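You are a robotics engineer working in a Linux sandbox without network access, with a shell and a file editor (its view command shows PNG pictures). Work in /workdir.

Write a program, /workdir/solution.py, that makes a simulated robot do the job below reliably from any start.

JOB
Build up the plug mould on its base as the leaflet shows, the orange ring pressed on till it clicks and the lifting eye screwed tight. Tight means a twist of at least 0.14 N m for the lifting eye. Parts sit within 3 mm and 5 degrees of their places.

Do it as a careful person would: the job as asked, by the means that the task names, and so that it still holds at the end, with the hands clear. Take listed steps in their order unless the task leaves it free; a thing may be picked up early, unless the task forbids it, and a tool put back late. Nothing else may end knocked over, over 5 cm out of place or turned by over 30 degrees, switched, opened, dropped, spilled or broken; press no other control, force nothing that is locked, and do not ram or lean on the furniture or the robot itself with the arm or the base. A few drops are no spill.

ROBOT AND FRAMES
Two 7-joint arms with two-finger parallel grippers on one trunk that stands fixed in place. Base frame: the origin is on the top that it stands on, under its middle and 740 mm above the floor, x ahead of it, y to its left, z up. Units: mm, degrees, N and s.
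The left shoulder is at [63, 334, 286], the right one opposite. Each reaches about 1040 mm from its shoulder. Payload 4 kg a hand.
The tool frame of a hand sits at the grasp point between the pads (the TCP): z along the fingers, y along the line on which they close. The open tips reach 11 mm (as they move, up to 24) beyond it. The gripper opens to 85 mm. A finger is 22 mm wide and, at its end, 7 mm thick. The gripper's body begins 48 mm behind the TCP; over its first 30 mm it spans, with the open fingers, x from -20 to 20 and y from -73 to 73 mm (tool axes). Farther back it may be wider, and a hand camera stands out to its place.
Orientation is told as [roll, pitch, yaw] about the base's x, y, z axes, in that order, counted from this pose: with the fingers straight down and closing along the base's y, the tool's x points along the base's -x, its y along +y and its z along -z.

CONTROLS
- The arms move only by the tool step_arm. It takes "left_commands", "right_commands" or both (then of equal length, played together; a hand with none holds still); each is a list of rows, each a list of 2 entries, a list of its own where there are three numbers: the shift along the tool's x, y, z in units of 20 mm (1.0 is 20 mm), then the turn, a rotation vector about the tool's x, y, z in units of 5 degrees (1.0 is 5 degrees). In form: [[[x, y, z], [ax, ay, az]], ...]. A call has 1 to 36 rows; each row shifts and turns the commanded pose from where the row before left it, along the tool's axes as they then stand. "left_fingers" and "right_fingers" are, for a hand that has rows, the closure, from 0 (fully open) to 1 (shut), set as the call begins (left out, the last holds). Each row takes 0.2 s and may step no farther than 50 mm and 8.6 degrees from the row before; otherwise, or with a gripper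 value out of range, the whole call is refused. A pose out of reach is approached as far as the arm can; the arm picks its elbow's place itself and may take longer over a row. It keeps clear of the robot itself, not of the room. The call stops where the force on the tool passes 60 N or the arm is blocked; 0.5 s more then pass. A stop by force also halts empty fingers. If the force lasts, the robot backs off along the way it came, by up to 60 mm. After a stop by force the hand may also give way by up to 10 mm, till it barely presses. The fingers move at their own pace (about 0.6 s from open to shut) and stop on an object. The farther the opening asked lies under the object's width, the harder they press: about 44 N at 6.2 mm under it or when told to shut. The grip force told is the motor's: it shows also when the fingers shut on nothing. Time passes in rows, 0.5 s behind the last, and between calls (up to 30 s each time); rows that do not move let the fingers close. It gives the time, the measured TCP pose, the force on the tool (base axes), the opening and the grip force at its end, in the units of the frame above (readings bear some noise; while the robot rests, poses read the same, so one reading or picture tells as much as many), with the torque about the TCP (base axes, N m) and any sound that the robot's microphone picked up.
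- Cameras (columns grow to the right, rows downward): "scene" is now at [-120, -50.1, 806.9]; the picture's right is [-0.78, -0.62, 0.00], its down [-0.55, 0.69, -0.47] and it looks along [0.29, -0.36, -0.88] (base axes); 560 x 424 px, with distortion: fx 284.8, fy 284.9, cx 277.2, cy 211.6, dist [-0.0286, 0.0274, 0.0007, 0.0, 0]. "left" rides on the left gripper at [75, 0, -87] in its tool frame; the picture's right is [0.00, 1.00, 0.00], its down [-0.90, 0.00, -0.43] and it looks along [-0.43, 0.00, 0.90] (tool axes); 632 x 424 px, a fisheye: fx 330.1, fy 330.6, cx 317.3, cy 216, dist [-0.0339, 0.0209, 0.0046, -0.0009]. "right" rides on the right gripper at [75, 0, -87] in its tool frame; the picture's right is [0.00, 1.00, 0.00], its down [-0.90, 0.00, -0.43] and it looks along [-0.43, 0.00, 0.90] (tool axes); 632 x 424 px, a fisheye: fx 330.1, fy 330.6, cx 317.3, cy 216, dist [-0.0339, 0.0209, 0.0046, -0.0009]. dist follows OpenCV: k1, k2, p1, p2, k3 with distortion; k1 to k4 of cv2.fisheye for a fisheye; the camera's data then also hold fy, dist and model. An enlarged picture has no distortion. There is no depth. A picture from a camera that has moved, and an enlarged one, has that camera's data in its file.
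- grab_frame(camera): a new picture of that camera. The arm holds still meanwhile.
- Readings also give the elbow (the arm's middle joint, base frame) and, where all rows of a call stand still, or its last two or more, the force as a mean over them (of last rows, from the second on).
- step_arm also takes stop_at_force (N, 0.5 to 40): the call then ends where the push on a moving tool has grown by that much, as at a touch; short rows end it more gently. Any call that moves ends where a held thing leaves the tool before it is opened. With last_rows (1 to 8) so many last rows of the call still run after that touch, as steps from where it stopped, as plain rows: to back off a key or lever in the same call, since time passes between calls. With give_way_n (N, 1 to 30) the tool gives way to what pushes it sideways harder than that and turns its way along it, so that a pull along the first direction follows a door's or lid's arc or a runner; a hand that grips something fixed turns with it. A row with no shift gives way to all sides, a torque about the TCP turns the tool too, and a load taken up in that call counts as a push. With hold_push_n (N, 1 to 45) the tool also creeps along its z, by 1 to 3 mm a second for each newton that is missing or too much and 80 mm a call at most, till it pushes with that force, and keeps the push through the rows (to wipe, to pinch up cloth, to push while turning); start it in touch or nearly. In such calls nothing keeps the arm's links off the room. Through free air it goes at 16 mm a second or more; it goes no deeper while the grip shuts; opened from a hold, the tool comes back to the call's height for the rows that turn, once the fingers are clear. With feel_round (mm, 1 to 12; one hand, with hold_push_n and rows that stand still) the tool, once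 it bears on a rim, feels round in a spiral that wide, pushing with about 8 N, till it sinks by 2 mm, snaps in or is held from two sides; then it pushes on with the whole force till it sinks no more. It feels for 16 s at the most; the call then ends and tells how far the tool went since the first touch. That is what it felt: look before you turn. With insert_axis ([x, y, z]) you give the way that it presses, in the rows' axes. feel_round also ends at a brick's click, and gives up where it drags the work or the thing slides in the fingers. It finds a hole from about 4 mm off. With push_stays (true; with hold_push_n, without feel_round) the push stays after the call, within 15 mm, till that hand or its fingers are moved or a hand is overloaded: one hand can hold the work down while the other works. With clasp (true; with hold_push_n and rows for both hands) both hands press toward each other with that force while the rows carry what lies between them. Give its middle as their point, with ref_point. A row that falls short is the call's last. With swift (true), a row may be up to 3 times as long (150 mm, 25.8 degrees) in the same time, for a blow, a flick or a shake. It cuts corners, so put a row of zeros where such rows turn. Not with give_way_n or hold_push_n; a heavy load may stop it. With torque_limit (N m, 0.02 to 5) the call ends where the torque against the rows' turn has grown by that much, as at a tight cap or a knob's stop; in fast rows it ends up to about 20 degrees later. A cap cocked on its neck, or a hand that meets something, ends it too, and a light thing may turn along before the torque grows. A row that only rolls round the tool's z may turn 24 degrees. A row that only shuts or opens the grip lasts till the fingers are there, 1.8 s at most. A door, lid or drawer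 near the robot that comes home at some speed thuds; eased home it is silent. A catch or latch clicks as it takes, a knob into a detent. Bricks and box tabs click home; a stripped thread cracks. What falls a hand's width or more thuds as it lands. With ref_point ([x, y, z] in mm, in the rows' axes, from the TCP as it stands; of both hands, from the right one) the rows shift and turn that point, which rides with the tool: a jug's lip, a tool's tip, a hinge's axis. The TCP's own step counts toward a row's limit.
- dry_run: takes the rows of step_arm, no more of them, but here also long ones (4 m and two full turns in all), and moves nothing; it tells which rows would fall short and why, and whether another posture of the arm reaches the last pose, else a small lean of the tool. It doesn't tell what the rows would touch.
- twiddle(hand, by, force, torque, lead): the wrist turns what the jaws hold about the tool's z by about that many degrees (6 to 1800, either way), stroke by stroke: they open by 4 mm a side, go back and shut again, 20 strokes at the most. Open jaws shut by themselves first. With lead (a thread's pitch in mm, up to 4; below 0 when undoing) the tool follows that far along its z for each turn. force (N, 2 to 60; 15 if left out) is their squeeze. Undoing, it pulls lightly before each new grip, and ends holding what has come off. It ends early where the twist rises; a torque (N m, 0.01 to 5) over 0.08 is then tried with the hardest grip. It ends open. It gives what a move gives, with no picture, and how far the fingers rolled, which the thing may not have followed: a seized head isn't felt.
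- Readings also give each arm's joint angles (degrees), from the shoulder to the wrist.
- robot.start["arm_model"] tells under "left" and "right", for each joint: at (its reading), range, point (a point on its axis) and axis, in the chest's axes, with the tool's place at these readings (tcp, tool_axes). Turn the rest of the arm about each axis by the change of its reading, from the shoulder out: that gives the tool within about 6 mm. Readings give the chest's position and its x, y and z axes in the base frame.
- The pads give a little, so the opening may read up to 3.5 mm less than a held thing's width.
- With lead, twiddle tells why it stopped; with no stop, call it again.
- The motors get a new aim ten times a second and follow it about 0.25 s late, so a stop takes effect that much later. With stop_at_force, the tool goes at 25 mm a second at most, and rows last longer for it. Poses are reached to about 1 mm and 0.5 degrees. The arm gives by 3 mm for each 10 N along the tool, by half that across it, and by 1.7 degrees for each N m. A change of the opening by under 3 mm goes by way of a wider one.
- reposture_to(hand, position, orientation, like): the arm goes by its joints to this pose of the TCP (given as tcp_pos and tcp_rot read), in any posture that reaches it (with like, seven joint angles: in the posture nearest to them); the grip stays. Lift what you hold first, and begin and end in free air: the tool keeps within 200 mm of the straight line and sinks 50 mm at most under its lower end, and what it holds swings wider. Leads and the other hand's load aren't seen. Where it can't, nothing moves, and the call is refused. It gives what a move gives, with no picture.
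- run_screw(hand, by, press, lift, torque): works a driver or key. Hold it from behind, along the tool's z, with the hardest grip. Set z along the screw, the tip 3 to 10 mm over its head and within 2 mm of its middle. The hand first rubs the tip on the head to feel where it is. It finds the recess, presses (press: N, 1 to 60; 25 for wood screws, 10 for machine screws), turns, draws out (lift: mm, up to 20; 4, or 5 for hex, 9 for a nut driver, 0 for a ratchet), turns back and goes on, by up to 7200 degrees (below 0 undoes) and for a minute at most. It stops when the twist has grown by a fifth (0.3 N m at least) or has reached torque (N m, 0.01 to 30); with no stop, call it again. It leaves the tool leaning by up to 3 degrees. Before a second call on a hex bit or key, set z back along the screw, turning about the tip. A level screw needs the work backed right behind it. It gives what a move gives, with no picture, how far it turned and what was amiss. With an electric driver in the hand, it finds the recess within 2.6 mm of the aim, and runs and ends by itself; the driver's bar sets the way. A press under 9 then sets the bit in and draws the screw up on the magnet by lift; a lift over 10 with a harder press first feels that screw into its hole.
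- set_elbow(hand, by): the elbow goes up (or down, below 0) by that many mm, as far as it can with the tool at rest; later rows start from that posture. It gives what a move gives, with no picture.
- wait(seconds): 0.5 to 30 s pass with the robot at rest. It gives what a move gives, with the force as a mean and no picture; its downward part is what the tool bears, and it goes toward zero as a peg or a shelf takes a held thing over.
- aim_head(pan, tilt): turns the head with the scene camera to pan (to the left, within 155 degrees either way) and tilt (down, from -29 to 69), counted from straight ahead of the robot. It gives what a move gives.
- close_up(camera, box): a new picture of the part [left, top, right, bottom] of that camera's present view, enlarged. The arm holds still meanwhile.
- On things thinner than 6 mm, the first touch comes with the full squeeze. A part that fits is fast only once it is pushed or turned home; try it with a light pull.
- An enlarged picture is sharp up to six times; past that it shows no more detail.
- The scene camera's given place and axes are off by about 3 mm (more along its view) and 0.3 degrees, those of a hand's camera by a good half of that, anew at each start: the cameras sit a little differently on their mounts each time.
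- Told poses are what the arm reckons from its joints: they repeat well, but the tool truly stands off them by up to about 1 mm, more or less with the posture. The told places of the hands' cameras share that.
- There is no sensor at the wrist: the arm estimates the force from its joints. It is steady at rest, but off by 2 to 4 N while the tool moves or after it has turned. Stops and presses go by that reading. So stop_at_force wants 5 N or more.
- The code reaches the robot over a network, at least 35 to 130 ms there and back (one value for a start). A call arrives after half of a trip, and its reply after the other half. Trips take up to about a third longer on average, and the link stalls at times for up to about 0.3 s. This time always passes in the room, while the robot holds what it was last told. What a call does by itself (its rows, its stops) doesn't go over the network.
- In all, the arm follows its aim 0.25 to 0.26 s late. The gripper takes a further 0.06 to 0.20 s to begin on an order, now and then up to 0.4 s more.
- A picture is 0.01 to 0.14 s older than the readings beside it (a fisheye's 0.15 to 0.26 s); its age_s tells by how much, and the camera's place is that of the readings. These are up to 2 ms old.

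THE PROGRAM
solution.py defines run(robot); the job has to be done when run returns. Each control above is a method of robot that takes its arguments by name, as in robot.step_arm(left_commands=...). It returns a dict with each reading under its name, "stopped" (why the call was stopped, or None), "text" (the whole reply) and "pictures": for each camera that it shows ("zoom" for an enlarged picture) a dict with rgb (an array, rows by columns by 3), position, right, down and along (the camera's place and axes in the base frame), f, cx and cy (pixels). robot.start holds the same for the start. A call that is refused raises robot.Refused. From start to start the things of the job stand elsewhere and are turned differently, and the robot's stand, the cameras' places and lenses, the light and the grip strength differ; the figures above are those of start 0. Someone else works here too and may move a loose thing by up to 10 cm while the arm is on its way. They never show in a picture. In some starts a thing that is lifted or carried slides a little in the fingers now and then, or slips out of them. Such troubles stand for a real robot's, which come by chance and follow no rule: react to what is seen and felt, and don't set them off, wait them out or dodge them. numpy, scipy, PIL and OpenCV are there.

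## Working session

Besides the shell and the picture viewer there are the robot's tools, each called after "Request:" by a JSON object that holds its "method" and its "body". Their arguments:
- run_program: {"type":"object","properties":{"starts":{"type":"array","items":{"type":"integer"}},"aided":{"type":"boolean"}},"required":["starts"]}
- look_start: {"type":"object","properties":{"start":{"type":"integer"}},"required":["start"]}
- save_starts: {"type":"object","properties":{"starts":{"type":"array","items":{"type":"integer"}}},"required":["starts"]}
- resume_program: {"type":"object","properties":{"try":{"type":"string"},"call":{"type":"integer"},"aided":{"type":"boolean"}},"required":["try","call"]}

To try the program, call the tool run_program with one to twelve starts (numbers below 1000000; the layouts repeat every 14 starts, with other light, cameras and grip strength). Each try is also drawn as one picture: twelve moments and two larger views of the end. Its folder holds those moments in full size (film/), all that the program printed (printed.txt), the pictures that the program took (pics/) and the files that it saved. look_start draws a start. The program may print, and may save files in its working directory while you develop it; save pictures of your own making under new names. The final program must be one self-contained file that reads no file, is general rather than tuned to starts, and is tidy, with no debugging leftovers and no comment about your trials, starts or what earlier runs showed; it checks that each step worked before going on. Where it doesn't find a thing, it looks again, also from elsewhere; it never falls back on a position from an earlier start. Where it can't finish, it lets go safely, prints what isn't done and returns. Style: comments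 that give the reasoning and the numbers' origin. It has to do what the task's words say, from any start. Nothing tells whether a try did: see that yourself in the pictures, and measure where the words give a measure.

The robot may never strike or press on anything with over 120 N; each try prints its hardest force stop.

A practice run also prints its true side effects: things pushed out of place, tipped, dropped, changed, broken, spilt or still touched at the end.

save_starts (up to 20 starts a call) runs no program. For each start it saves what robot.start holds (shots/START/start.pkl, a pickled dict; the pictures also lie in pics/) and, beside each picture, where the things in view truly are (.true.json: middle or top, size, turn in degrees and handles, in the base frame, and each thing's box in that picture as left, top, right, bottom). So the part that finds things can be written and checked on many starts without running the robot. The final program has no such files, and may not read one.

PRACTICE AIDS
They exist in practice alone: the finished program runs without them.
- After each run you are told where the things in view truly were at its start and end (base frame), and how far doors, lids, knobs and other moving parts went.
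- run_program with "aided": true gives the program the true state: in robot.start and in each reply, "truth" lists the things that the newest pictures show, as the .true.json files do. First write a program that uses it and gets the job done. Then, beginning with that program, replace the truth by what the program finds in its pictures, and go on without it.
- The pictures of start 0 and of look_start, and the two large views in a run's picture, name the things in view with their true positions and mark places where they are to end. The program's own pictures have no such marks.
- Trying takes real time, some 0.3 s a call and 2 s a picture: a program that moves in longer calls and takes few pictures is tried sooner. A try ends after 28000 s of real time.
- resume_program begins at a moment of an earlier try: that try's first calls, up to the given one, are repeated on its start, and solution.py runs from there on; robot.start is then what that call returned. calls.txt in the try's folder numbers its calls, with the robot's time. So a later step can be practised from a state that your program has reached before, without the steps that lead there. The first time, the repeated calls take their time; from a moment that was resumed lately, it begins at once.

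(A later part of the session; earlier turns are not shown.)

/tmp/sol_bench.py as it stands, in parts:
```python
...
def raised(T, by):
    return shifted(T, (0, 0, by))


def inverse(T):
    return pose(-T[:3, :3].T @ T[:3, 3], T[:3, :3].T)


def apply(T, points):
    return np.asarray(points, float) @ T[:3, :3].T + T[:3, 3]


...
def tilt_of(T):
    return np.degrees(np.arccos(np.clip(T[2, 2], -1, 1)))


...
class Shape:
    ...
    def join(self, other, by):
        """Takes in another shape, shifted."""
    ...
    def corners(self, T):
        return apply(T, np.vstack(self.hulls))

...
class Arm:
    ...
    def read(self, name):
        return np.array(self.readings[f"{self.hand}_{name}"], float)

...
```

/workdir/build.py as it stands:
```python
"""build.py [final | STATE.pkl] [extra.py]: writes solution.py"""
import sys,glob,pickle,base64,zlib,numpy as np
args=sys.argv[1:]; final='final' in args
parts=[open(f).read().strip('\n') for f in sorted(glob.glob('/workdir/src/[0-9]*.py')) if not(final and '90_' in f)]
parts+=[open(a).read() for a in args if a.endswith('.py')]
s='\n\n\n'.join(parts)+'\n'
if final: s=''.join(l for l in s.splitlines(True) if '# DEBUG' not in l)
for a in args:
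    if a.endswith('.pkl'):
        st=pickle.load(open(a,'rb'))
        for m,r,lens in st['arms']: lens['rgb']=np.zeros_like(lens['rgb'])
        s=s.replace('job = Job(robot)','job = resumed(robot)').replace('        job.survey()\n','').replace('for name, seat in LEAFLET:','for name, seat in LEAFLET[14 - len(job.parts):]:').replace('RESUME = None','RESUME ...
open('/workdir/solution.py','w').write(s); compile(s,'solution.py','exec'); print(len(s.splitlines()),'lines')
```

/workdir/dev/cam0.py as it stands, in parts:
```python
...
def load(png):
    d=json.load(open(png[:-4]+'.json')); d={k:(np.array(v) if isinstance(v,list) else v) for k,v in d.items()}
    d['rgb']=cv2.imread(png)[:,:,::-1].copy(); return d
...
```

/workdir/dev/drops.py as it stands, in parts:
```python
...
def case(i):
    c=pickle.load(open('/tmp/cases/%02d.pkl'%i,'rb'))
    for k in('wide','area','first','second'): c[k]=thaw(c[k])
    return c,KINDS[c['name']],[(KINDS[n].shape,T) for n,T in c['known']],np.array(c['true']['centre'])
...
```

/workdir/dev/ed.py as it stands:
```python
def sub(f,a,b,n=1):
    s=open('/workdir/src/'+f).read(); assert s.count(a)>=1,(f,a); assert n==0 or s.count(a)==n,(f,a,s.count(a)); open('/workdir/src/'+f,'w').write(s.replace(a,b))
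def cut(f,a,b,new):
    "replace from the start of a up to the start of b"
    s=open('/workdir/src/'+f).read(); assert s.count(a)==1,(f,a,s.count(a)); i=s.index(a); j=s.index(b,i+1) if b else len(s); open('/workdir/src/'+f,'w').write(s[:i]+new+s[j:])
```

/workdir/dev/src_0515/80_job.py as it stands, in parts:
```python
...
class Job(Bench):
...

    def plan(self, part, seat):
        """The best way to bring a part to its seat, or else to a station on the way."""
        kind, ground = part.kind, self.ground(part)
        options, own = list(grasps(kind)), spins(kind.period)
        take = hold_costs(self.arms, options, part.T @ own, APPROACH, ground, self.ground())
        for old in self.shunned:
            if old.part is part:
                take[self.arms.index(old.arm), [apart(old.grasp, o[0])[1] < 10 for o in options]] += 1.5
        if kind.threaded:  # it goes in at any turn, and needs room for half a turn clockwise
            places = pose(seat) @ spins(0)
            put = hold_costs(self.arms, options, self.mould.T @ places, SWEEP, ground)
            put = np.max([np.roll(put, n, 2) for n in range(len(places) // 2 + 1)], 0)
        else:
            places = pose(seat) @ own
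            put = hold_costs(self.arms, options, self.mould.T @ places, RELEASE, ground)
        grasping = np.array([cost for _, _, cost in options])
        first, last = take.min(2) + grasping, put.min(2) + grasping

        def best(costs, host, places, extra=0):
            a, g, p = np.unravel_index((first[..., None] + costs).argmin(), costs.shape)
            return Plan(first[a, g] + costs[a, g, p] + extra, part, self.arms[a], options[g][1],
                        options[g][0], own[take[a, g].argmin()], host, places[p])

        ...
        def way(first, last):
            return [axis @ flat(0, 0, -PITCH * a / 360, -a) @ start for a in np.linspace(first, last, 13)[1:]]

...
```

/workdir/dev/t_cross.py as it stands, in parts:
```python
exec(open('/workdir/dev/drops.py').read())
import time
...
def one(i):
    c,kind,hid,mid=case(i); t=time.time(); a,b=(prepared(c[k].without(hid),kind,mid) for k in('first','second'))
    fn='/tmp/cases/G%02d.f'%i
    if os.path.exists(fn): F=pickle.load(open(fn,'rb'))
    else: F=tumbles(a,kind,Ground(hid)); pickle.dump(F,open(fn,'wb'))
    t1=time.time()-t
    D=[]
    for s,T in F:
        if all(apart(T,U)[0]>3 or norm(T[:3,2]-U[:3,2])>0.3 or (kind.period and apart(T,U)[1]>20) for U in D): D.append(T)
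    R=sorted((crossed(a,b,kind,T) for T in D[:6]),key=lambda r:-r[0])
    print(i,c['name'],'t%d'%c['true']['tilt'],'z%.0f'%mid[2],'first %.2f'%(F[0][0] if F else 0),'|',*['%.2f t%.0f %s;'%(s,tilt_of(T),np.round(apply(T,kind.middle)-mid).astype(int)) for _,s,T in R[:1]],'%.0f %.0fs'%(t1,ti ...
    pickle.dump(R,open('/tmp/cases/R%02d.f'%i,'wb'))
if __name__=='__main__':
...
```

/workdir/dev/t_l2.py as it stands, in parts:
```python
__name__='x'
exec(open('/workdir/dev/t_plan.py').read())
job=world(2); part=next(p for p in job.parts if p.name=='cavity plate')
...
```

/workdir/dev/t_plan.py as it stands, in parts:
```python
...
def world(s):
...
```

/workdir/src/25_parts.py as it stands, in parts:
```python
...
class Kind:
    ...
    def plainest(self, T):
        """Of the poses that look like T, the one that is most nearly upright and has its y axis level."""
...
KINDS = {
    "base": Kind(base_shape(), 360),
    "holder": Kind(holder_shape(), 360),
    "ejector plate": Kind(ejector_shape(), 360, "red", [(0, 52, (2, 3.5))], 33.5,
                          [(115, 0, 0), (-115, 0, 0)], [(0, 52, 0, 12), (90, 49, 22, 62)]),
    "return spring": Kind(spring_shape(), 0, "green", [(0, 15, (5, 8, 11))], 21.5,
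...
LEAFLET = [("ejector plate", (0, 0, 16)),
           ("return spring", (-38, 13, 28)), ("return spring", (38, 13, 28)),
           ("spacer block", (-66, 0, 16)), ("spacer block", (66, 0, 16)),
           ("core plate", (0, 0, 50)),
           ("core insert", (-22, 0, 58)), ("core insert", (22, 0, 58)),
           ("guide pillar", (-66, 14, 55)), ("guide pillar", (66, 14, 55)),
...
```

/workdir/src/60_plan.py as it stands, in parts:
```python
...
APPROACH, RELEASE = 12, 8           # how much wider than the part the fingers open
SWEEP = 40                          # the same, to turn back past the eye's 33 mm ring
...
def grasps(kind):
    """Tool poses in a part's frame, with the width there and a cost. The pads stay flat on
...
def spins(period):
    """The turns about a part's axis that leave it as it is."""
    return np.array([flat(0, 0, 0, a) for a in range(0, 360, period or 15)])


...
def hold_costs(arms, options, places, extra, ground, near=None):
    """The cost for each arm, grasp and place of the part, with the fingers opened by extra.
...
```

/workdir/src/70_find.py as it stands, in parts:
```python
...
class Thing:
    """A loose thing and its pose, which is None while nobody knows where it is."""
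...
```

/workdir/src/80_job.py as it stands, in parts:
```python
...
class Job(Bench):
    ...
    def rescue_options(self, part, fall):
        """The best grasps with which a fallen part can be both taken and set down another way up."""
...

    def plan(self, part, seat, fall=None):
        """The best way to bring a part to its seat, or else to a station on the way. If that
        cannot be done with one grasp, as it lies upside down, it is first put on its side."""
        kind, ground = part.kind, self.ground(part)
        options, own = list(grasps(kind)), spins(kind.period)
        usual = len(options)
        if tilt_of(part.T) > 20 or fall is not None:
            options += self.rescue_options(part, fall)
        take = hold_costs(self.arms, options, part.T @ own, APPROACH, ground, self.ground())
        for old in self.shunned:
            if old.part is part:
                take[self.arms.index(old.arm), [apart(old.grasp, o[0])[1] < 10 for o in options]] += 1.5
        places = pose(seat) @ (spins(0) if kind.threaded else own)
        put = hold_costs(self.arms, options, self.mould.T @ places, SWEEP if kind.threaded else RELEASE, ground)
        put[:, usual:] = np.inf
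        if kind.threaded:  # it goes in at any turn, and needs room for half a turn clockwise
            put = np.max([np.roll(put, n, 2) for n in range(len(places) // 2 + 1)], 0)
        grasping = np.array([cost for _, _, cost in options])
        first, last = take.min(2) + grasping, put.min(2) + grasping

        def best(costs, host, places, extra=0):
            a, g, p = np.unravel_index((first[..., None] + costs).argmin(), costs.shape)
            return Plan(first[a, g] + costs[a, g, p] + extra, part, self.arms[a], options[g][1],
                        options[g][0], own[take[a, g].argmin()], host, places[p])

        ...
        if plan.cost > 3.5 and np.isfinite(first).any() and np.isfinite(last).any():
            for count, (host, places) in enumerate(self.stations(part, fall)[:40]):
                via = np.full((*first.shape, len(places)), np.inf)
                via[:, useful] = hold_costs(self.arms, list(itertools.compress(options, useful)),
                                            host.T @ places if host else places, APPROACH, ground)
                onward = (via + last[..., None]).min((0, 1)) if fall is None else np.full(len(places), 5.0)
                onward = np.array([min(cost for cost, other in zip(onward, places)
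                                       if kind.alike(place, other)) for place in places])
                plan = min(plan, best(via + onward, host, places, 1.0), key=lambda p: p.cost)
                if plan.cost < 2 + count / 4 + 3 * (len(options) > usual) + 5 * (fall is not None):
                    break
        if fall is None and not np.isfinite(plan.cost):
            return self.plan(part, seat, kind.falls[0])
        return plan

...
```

```bash
cd /workdir; cat > /tmp/e.py <<'EOF'
exec(open('/workdir/dev/ed.py').read())
cut('80_job.py','    def plan(self','        take = hold_costs','''    def plan(self, part, seat):
        """The best way to bring a part to its seat, or else to a station on the way. One that
        lies upside down cannot be righted with one grasp, so it is first put on its side."""
        plan = self.route(part, seat, []) if tilt_of(part.T) < 20 else None
        for fall in (None, part.kind.falls[0]):
            if not plan or not np.isfinite(plan.cost):
                plan = self.route(part, seat, self.rescue_options(part, fall), fall)
        return plan

    def route(self, part, seat, extra, fall=None):
        """The best plan with the usual grasps; the extra ones serve only to reach a station."""
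        kind, ground = part.kind, self.ground(part)
        usual, own = list(grasps(kind)), spins(kind.period)
        options = usual + extra
''')
cut('80_job.py','        put = hold_costs(self.arms, options','        if kind.threaded:  # it goes','''        put = hold_costs(self.arms, usual, self.mould.T @ places, SWEEP if kind.threaded else RELEASE, ground)
        put = np.concatenate([put, np.full((2, len(extra), len(places)), np.inf)], 1)
''')
sub('80_job.py','3 * (len(options) > usual)','3 * bool(extra)')
sub('80_job.py','''        if fall is None and not np.isfinite(plan.cost):
            return self.plan(part, seat, kind.falls[0])
''','')
sub('80_job.py','def best(costs, host, places, extra=0):','def best(costs, host, places):')
sub('80_job.py','costs[a, g, p] + extra, part','costs[a, g, p], part')
sub('80_job.py','best(via + onward, host, places, 1.0)','best(via + onward + 1, host, places)')
EOF
python3 /tmp/e.py; python3 build.py
cat > dev/t_rescue.py <<'EOF'
__name__='x'
exec(open('/workdir/dev/t_plan.py').read()); exec(open('/workdir/dev/drops.py').read())
for i in map(int,sys.argv[1:]):
    c,kind,hid,mid=case(i); job=world(c['s']); job.racked={}; job.parts=[]
    for n,T in c['known']:
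        if n=='base': job.mould.T=T
        elif n=='holder': job.holder.T=T
        elif tilt_of(T)<1: job.parts.append(Thing(n)); job.parts[-1].T=T
    part=Thing(c['name']); T=kind.plainest(pickle.load(open('/tmp/cases/R%02d.f'%i,'rb'))[0][2]); part.T=raised(T,max(-kind.shape.corners(T)[:,2].min(),0)); job.parts.append(part)
    # build the mould up to this step where that does not collide with the fallen part
    k=[n for n,_ in LEAFLET].index(c['name']); seat=np.array(LEAFLET[k][1],float)
    if (np.abs(apply(inverse(job.mould.T),mid)[:2])>(130,60)).any():
        for n,p in LEAFLET[:k]: job.mould.shape.join(KINDS[n].shape,np.array(p,float))
    out=[]; t0=time.time()
    for leg in range(4):
        p=job.plan(part,seat); take=part.T@p.spin@p.grasp; put=(p.host.T if p.host else np.eye(4))@p.place@p.grasp
        lean=lambda t:np.degrees(np.arctan2(t[2,0],-t[2,2]))
        out.append('%s %.1f w%d lean %.0f>%.0f to %s t%.0f'%(p.arm.hand[0],p.cost,p.width,lean(take),lean(put),p.host.name if p.host else 'bench',tilt_of(p.place)))
        if p.host is job.mould or not np.isfinite(p.cost): break
        part.T=p.host.T@p.place if p.host else p.place
    print(i,c['name'],'t%d z%d'%(c['true']['tilt'],mid[2]),' | '.join(out),'%.0fs'%(time.time()-t0),flush=True)
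EOF
ulimit -v 1800000; timeout 560 python3 dev/t_rescue.py 0 2 3 5 7 9 10 14 15 25 27 30 32 36 39 40 44 47 54 56 58 61 62; sort -n /tmp/cross_out.txt | tail -n +65 | sed 's/first //'
```

```text
2347 lines
0 lifting eye t101 z8 l inf w8 lean 145>-44 to base t0 3s
2 return spring t90 z25 l inf w15 lean 44>-44 to base t0 2s
3 spacer block t90 z12 l 5.0 w58 lean -26>63 to bench t0 | r 0.6 w58 lean -16>-16 to base t0 2s
5 guide pillar t90 z6 l inf w12 lean 45>-44 to base t0 2s
7 core insert t108 z10 r 7.3 w24 lean -9>-9 to bench t108 | r 7.1 w24 lean -9>-9 to bench t108 | r 7.1 w24 lean -9>-9 to bench t108 | r 7.1 w24 lean -9>-9 to bench t108 10s
9 core plate t24 z40 l inf w58 lean -68>-44 to base t0 2s
10 guide pillar t90 z6 l inf w12 lean 45>-44 to base t0 2s
14 sprue bush t180 z17 l inf w22 lean 136>-44 to base t0 2s
15 core insert t180 z11 l inf w16 lean 136>-44 to base t0 2s
25 guide pillar t90 z22 l inf w12 lean 45>-44 to base t0 2s
27 lifting eye t101 z8 l 8.4 w33 lean -4>-2 to bench t101 | l 8.1 w33 lean -2>-2 to bench t101 | l 8.1 w33 lean -2>-2 to bench t101 | l 8.1 w33 lean -2>-2 to bench t101 13s
30 return spring t90 z25 l inf w15 lean 46>-44 to base t0 2s
32 return spring t90 z7 r 5.0 w15 lean 52>-36 to bench t0 | r 0.2 w15 lean 8>8 to base t0 2s
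36 lifting eye t131 z18 r 7.8 w33 lean -6>25 to bench t101 | r 6.8 w33 lean -2>-2 to bench t101 | r 6.8 w33 lean -2>-2 to bench t101 | r 6.8 w33 lean -2>-2 to bench t101 12s
39 core insert t108 z10 r 7.2 w24 lean -9>-9 to bench t108 | r 6.8 w24 lean -9>-9 to bench t108 | r 6.8 w24 lean -9>-9 to bench t108 | r 6.8 w24 lean -9>-9 to bench t108 10s
40 guide pillar t90 z6 r 7.8 w12 lean -0>-0 to bench t90 | r 7.4 w12 lean -0>-0 to bench t90 | r 7.4 w12 lean -0>-0 to bench t90 | r 7.4 w12 lean -0>-0 to bench t90 10s
44 sprue bush t180 z17 l inf w22 lean 136>-44 to base t0 2s
47 guide pillar t90 z6 l inf w12 lean 46>-44 to base t0 2s
54 ejector plate t115 z15 r 7.7 w49 lean 61>-54 to bench t0 | l 1.0 w52 lean 8>8 to base t0 3s
56 locating ring t15 z11 r 0.1 w42 lean -7>8 to base t0 1s
58 sprue bush t76 z26 r 7.3 w22 lean -5>-5 to bench t76 | l 2.4 w22 lean -32>44 to base t0 4s
61 guide pillar t90 z6 r 6.8 w12 lean -0>-0 to bench t90 | r 6.8 w12 lean -0>-0 to bench t90 | r 6.8 w12 lean -0>-0 to bench t90 | r 6.8 w12 lean -0>-0 to bench t90 11s
62 return spring t90 z7 l inf w15 lean 41>-44 to base t0 2s
64 core plate t2 z26 0.86 | 0.80 t2 [0 0 0]; 24 8s
65 core insert t0 z11 0.88 | 0.89 t0 [-1  0  1]; 8 5s
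66 return spring t90 z7 0.90 | 0.89 t88 [ -1   1 -13]; 3 3s
67 guide pillar t0 z35 0.85 | 0.73 t1 [1 0 1]; 5 4s
68 sprue bush t0 z35 0.91 | 0.88 t0 [-1  0 -1]; 13 6s
69 locating ring t0 z6 0.97 | 0.97 t0 [0 0 0]; 5 5s
70 guide pillar t0 z35 0.83 | 0.73 t0 [ 0  1 -1]; 13 7s
71 return spring t0 z29 0.99 | 0.89 t3 [ 0  1 -2]; 5 6s
72 core insert t108 z10 0.71 | 0.73 t108 [-1  0 -2]; 14 8s
73 lifting eye t0 z33 0.32 | 0.24 t18 [-6 -9 -8]; 21 11s
74 spacer block t0 z17 0.90 | 0.89 t0 [0 0 0]; 27 9s
75 ejector plate t0 z32 0.88 | 0.87 t0 [-2  0 -1]; 40 8s
76 cavity plate t180 z11 0.86 | 0.86 t180 [0 0 1]; 23 10s
78 return spring t0 z29 0.99 | 0.77 t1 [ 0  0 -2]; 6 5s
```

```bash
cd /workdir && ls -la && wc -l src/*.py && ls dev && ls runs | tail -20 && cat /tmp/cross_out.txt | tail -20; ps aux | grep python | head
```

```text
total 168
drwxr-xr-x  8 agent agent   4096 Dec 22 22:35 .
drwxr-xr-x 22 root  root    4096 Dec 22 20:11 ..
-rw-r--r--  1 agent agent   1020 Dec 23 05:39 build.py
drwxr-xr-x  6 agent agent   4096 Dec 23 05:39 dev
drwxr-xr-x  2 agent agent   4096 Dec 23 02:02 pics
drwxr-xr-x 61 agent agent   4096 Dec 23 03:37 runs
-rw-r--r--  1 agent agent    968 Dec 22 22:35 sheet.py
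drwxr-xr-x 16 agent agent   4096 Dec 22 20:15 shots
-rw-r--r--  1 agent agent 116004 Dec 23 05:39 solution.py
drwxr-xr-x  2 agent agent   4096 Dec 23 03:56 src
drwxr-xr-x  3 agent agent   4096 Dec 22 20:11 start0
-rw-r--r--  1 agent agent    626 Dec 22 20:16 tab.py
    96 src/10_head.py
   182 src/20_shape.py
   190 src/25_parts.py
   164 src/30_view.py
   156 src/35_fit.py
   106 src/40_hand.py
    72 src/50_kin.py
   201 src/55_arm.py
   144 src/60_plan.py
   354 src/70_find.py
   151 src/75_load.py
   412 src/80_job.py
   110 src/90_debug.py
  2338 total
cam0.py
drops.py
ed.py
f_eye.py
g1.py
g2.py
g3.py
g4.py
geom.py
k1.py
lib.py
lib0.py
show_cases.py
src_0145
src_0215
src_0330
src_0515
t_base.py
t_check.py
t_cross.py
t_eye.py
t_find.py
t_held.py
t_hold.py
t_l2.py
t_lay.py
t_plan.py
t_rescue.py
t_slides.py
t_slides2.py
t_spring.py
t_tumble.py
x_drops.py
x_eye.py
x_eye2.py
x_eye3.py
x_eye4.py
x_ring.py
025_start22
025_start23
025_start24
025_start25
026_start0
026_start10
026_start13
026_start3
026_start4
026_start6
026_start8
026_start9
027_start0
027_start10
027_start13
027_start3
027_start4
027_start6
027_start8
027_start9
64 core plate t2 z26 first 0.86 | 0.80 t2 [0 0 0]; 24 8s
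65 core insert t0 z11 first 0.88 | 0.89 t0 [-1  0  1]; 8 5s
66 return spring t90 z7 first 0.90 | 0.89 t88 [ -1   1 -13]; 3 3s
67 guide pillar t0 z35 first 0.85 | 0.73 t1 [1 0 1]; 5 4s
69 locating ring t0 z6 first 0.97 | 0.97 t0 [0 0 0]; 5 5s
68 sprue bush t0 z35 first 0.91 | 0.88 t0 [-1  0 -1]; 13 6s
71 return spring t0 z29 first 0.99 | 0.89 t3 [ 0  1 -2]; 5 6s
70 guide pillar t0 z35 first 0.83 | 0.73 t0 [ 0  1 -1]; 13 7s
72 core insert t108 z10 first 0.71 | 0.73 t108 [-1  0 -2]; 14 8s
73 lifting eye t0 z33 first 0.32 | 0.24 t18 [-6 -9 -8]; 21 11s
74 spacer block t0 z17 first 0.90 | 0.89 t0 [0 0 0]; 27 9s
75 ejector plate t0 z32 first 0.88 | 0.87 t0 [-2  0 -1]; 40 8s
76 cavity plate t180 z11 first 0.86 | 0.86 t180 [0 0 1]; 23 10s
78 return spring t0 z29 first 0.99 | 0.77 t1 [ 0  0 -2]; 6 5s
79 core insert t0 z11 first 0.92 | 0.87 t0 [-1  0  0]; 10 7s
77 lifting eye t101 z8 first 0.59 | 0.64 t102 [-1  0 -1]; 27 7s
80 locating ring t0 z6 first 0.96 | 0.93 t1 [0 0 0]; 8 6s
81 spacer block t90 z12 first 0.79 | 0.91 t90 [-1 -1 -1]; 7 6s
83 return spring t90 z25 first 0.77 | 0.67 t112 [ 0  1 -3]; 5 3s
82 guide pillar t90 z6 first 0.65 | 0.69 t90 [-1  0  0]; 7 5s
agent     6680  0.0  0.0   7696  3244 ?        S    05:30   0:00 timeout 1500 python3 dev/t_cross.py
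agent     6901  0.0  0.0   4320  2644 ?        S    05:42   0:00 grep python
```

```bash
cd /workdir && cat src/10_head.py src/20_shape.py
```

```text
"""Builds up the plug mould on its base, in the order of the leaflet.

Every part is found by fitting its edges to pictures of the hand cameras. For each
part an arm and a lean of the gripper are planned that reach both the part and its
place. The part is measured again in the fingers, lowered onto its place by feel,
and then looked at. Units are mm, degrees and N; poses are 4 x 4 matrices.
"""
import collections
import copy
import functools
import itertools

import cv2
import numpy as np
from scipy.fft import fft2, ifft2
from scipy.spatial.transform import Rotation


# ---------------------------------------------------------------- poses

def pose(xyz=(0, 0, 0), rot=None):
    T = np.eye(4)
    T[:3, 3] = xyz
    if rot is not None:
        T[:3, :3] = rot
    return T


def turn(vector):
    """Rotation matrix of a rotation vector in degrees."""
    return cv2.Rodrigues(np.radians(np.asarray(vector, float)))[0]


def turn_of(R):
    return Rotation.from_matrix(R[:3, :3]).as_rotvec(degrees=True)


def flat(x, y, z=0.0, yaw=0.0):
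    """An upright pose."""
    return pose((x, y, z), turn((0, 0, yaw)))


def shifted(T, by):
    out = T.copy()
    out[:3, 3] += by
    return out


def raised(T, by):
    return shifted(T, (0, 0, by))


def inverse(T):
    return pose(-T[:3, :3].T @ T[:3, 3], T[:3, :3].T)


def apply(T, points):
    return np.asarray(points, float) @ T[:3, :3].T + T[:3, 3]


def yaw_of(T):
    return np.degrees(np.arctan2(T[1, 0], T[0, 0]))


def tilt_of(T):
    return np.degrees(np.arccos(np.clip(T[2, 2], -1, 1)))


def wrap(angle, period=360):
    return (angle + period / 2) % period - period / 2


def norm(v):
    return np.linalg.norm(v, axis=-1)


def unit(v):
    v = np.asarray(v, float)
    return v / np.maximum(norm(v), 1e-9)[..., None]


def apart(A, B):
    """Distance and angle between two poses."""
    return norm(A[:3, 3] - B[:3, 3]), norm(turn_of(A[:3, :3].T @ B[:3, :3]))


def between(A, B, share):
    step = turn_of(A[:3, :3].T @ B[:3, :3])
    return pose(A[:3, 3] + share * (B[:3, 3] - A[:3, 3]), A[:3, :3] @ turn(share * step))


def segment_distance(points, a, b):
    """Distances of points from the segments a to b; the arrays broadcast."""
    along = b - a
    share = np.clip(((points - a) * along).sum(-1) / (along * along).sum(-1), 0, 1)
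    return norm(points - a - share[..., None] * along)
# ---------------------------------------------------------------- shapes

BOTH = (-1, 1)


class Shape:
    """The edges that a thing shows, and the solids that can hide edges."""

    def __init__(self, spacing=2.0):
        self.spacing = spacing
        self.points, self.tangents = np.zeros((0, 3)), np.zeros((0, 3))
        self.weights = np.zeros(0)
        self.mouths = np.zeros((0, 4))  # x, y, z, radius of the hole an edge lies in
        self.tubes = np.zeros((0, 8))   # centre, direction, radius, weight of round stretches
        self.meshes = []
        self.boxes, self.rods, self.balls = [], [], np.zeros((0, 4))
        self.hulls = []                 # corner points of each convex piece

    def _add(self, points, tangents, weight, mouth=(0, 0, 0, 0)):
        count = len(points)
        self.points = np.vstack([self.points, points])
        self.tangents = np.vstack([self.tangents, np.broadcast_to(tangents, (count, 3))])
        self.weights = np.append(self.weights, np.full(count, weight))
        self.mouths = np.vstack([self.mouths, np.tile(mouth, (count, 1))])

    def _along(self, length, least=2):
        count = max(least, int(length / self.spacing + 0.37))
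        return (np.arange(count) + 0.5) / count

    def line(self, a, b, weight=1.0):
        a, b = np.array(a, float), np.array(b, float)
        self._add(a + np.outer(self._along(norm(b - a) / 1.5), b - a), unit(b - a), weight)

    def circle(self, x, y, z, radius, weight=1.0, mouth=(0, 0, 0, 0)):
        angle = 2 * np.pi * self._along(2 * np.pi * radius, 16)
        cos, sin, zero = np.cos(angle), np.sin(angle), 0 * angle
        self._add(np.stack([x + radius * cos, y + radius * sin, z + zero], 1),
                  np.stack([-sin, cos, zero], 1), weight, mouth)

    def box(self, low, high):
        """A solid without edges."""
        low, high = np.minimum(low, high).astype(float), np.maximum(low, high).astype(float)
        self.boxes.append((low, high))
        self.hulls.append(np.array(list(itertools.product(*zip(low, high)))))
        return self

    def post(self, x, y, bottom, top, radius):
        """A round solid without edges."""
        self.rods.append((x, y, bottom, top, radius))
        self.hulls.append(np.array([(x + radius * np.cos(a), y + radius * np.sin(a), z)
                                    for a in np.arange(16) * np.pi / 8 for z in (bottom, top)]))
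        return self

    def block(self, length, width, bottom, top, x=0.0, y=0.0, weight=1.0):
        """The lower edges count less: they merge with the shadow under the block."""
        corners = [(x + i * length / 2, y + j * width / 2)
                   for i, j in ((-1, -1), (1, -1), (1, 1), (-1, 1))]
        for a, b in zip(corners, corners[1:] + corners[:1]):
            self.line((*a, top), (*b, top), weight)
            self.line((*a, bottom), (*b, bottom), 0.3 * weight)
            self.line((*a, bottom), (*a, top), 0.6 * weight)
        return self.box((*corners[0], bottom), (*corners[2], top))

    def hole(self, x, y, top, radius, chamfer, floor=None, up=1):
        """A chamfered hole in a face that looks up (or down, with up = -1)."""
        mouth = (x, y, top, radius + chamfer + 0.05)
        self.circle(x, y, top, radius + chamfer)
        if chamfer:
            self.circle(x, y, top - up * chamfer, radius, 1.0, mouth)
        if floor is not None:
            self.circle(x, y, floor, radius, 0.5, mouth)
        return self

    def rod(self, x, y, bottom, top, radius, chamfer, foot_chamfer=0.0):
        self.circle(x, y, top, radius - chamfer)
        self.circle(x, y, bottom + foot_chamfer, radius, 0.4)
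        self.post(x, y, bottom + foot_chamfer, top - chamfer, radius)
        if chamfer:
            self.circle(x, y, top - chamfer, radius)
            self.post(x, y, top - chamfer, top, radius - chamfer)
        if foot_chamfer:
            self.circle(x, y, bottom, radius - foot_chamfer, 0.4)
            self.post(x, y, bottom, bottom + foot_chamfer, radius - foot_chamfer)
        low, high = bottom + foot_chamfer, top - chamfer
        heights = low + self._along(high - low) * (high - low)
        return self.tube([(x, y, z) for z in heights], (0, 0, 1), radius)

    def tube(self, centres, directions, radius, weight=1.0):
        """A round stretch: its outline depends on where it is seen from."""
        count = len(centres)
        self.tubes = np.vstack([self.tubes, np.hstack([
            centres, np.broadcast_to(directions, (count, 3)), np.tile((radius, weight), (count, 1))])])
        return self

    def hoop(self, T, radius, thickness):
        """A ring of round wire about the z axis of T, kept as a mesh with its normals."""
        a, b = np.meshgrid(2 * np.pi * self._along(2 * np.pi * radius),
                           2 * np.pi * self._along(np.pi * thickness, 14), indexing="ij")
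        centres = apply(T, radius * np.stack([np.cos(a), np.sin(a), 0 * a], 2))
        normals = np.stack([np.cos(b) * np.cos(a), np.cos(b) * np.sin(a), np.sin(b)], 2) @ T[:3, :3].T
        self.meshes.append(np.dstack([centres + thickness / 2 * normals, normals]))
        self.hulls.append(self.meshes[-1][::3, ::2, :3].reshape(-1, 3))
        self.balls = np.vstack([self.balls, [(*centre, thickness / 2) for centre in centres[::2, 0]]])
        return self

    def join(self, other, by):
        """Takes in another shape, shifted."""
        x, y, z = by
        self.points = np.vstack([self.points, other.points + by])
        self.tangents = np.vstack([self.tangents, other.tangents])
        self.weights = np.append(self.weights, other.weights)
        self.mouths = np.vstack([self.mouths, other.mouths + (x, y, z, 0)])
        self.tubes = np.vstack([self.tubes, other.tubes + (x, y, z, 0, 0, 0, 0, 0)])
        self.meshes += [mesh + (x, y, z, 0, 0, 0) for mesh in other.meshes]
        self.balls = np.vstack([self.balls, other.balls + (x, y, z, 0)])
        self.boxes += [(low + by, high + by) for low, high in other.boxes]
        self.rods += [tuple(np.add(rod, (x, y, z, z, 0))) for rod in other.rods]
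        self.hulls += [hull + by for hull in other.hulls]
        return self

    def lifted(self):
        """The shape in the air, where its lower edges show as well as the upper ones."""
        shape = copy.copy(self)
        shape.weights = np.ones(len(self.weights))
        return shape

    def corners(self, T):
        return apply(T, np.vstack(self.hulls))

    def outline(self, eye):
        """Edge points, their directions and weights, as seen from eye."""
        centres, directions = self.tubes[:, :3], self.tubes[:, 3:6]
        across = np.cross(directions, unit(eye - centres))
        side = unit(across) * self.tubes[:, 6:7]
        # Seen nearly end on, a round side shrinks to nothing, and so does its weight.
        weight = self.tubes[:, 7] * np.minimum(2.5 * norm(across), 1)
        edges = [(self.points, self.tangents, self.weights),
                 (centres + side, directions, weight), (centres - side, directions, weight)]
        for mesh, axis in itertools.product(self.meshes, (0, 1)):  # where it turns from the eye
            facing = ((eye - mesh[..., :3]) * mesh[..., 3:]).sum(2)
            at = facing * np.roll(facing, 1, axis) < 0
            share = facing[at] / (facing - np.roll(facing, 1, axis))[at]
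            rim = mesh[at] + share[:, None] * (np.roll(mesh, 1, axis) - mesh)[at]
            edges.append((rim[:, :3], unit(np.cross(rim[:, 3:], eye - rim[:, :3])), np.ones(len(rim))))
        return tuple(map(np.concatenate, zip(*edges)))

    def shows(self, points, eye):
        """Which points of the outline the thing does not hide itself."""
        starts, seen = points.copy(), np.ones(len(points), bool)
        inside = np.flatnonzero(self.mouths[:, 3] > 0)
        if len(inside):
            mouth, ray = self.mouths[inside], eye - points[inside]
            share = (mouth[:, 2] - points[inside, 2]) / np.where(ray[:, 2] == 0, 1e-9, ray[:, 2])
            starts[inside] += share[:, None] * ray
            seen[inside] = (share > 0) & (norm(starts[inside, :2] - mouth[:, :2]) < mouth[:, 3])
        return seen & ~self.hides(starts, eye)

    def hides(self, points, eye, margin=-0.12):
        """Which of the lines from the points to eye pass through the solids."""
        ray = eye - points
        ray = np.where(np.abs(ray) < 1e-9, 1e-9, ray)
        hidden = np.zeros(len(points), bool)
        for low, high in self.boxes:
            a, b = (low - margin - points) / ray, (high + margin - points) / ray
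            hidden |= (np.maximum(np.minimum(a, b).max(1), 0)
                       < np.minimum(np.maximum(a, b).min(1), 1))
        square = (ray[:, :2] ** 2).sum(1)
        for x, y, bottom, top, radius in self.rods:
            off = points[:, :2] - (x, y)
            mid = -(off * ray[:, :2]).sum(1) / square
            half = mid ** 2 - ((off ** 2).sum(1) - (radius + margin) ** 2) / square
            half = np.sqrt(np.maximum(half, 0))
            a = (bottom - margin - points[:, 2]) / ray[:, 2]
            b = (top + margin - points[:, 2]) / ray[:, 2]
            hidden |= (np.maximum(np.maximum(np.minimum(a, b), mid - half), 0)
                       < np.minimum(np.minimum(np.maximum(a, b), mid + half), 1))
        if len(self.balls):
            misses = segment_distance(self.balls[:, None, :3], points, eye)
            hidden |= (misses < self.balls[:, 3:] + margin).any(0)
        return hidden
```

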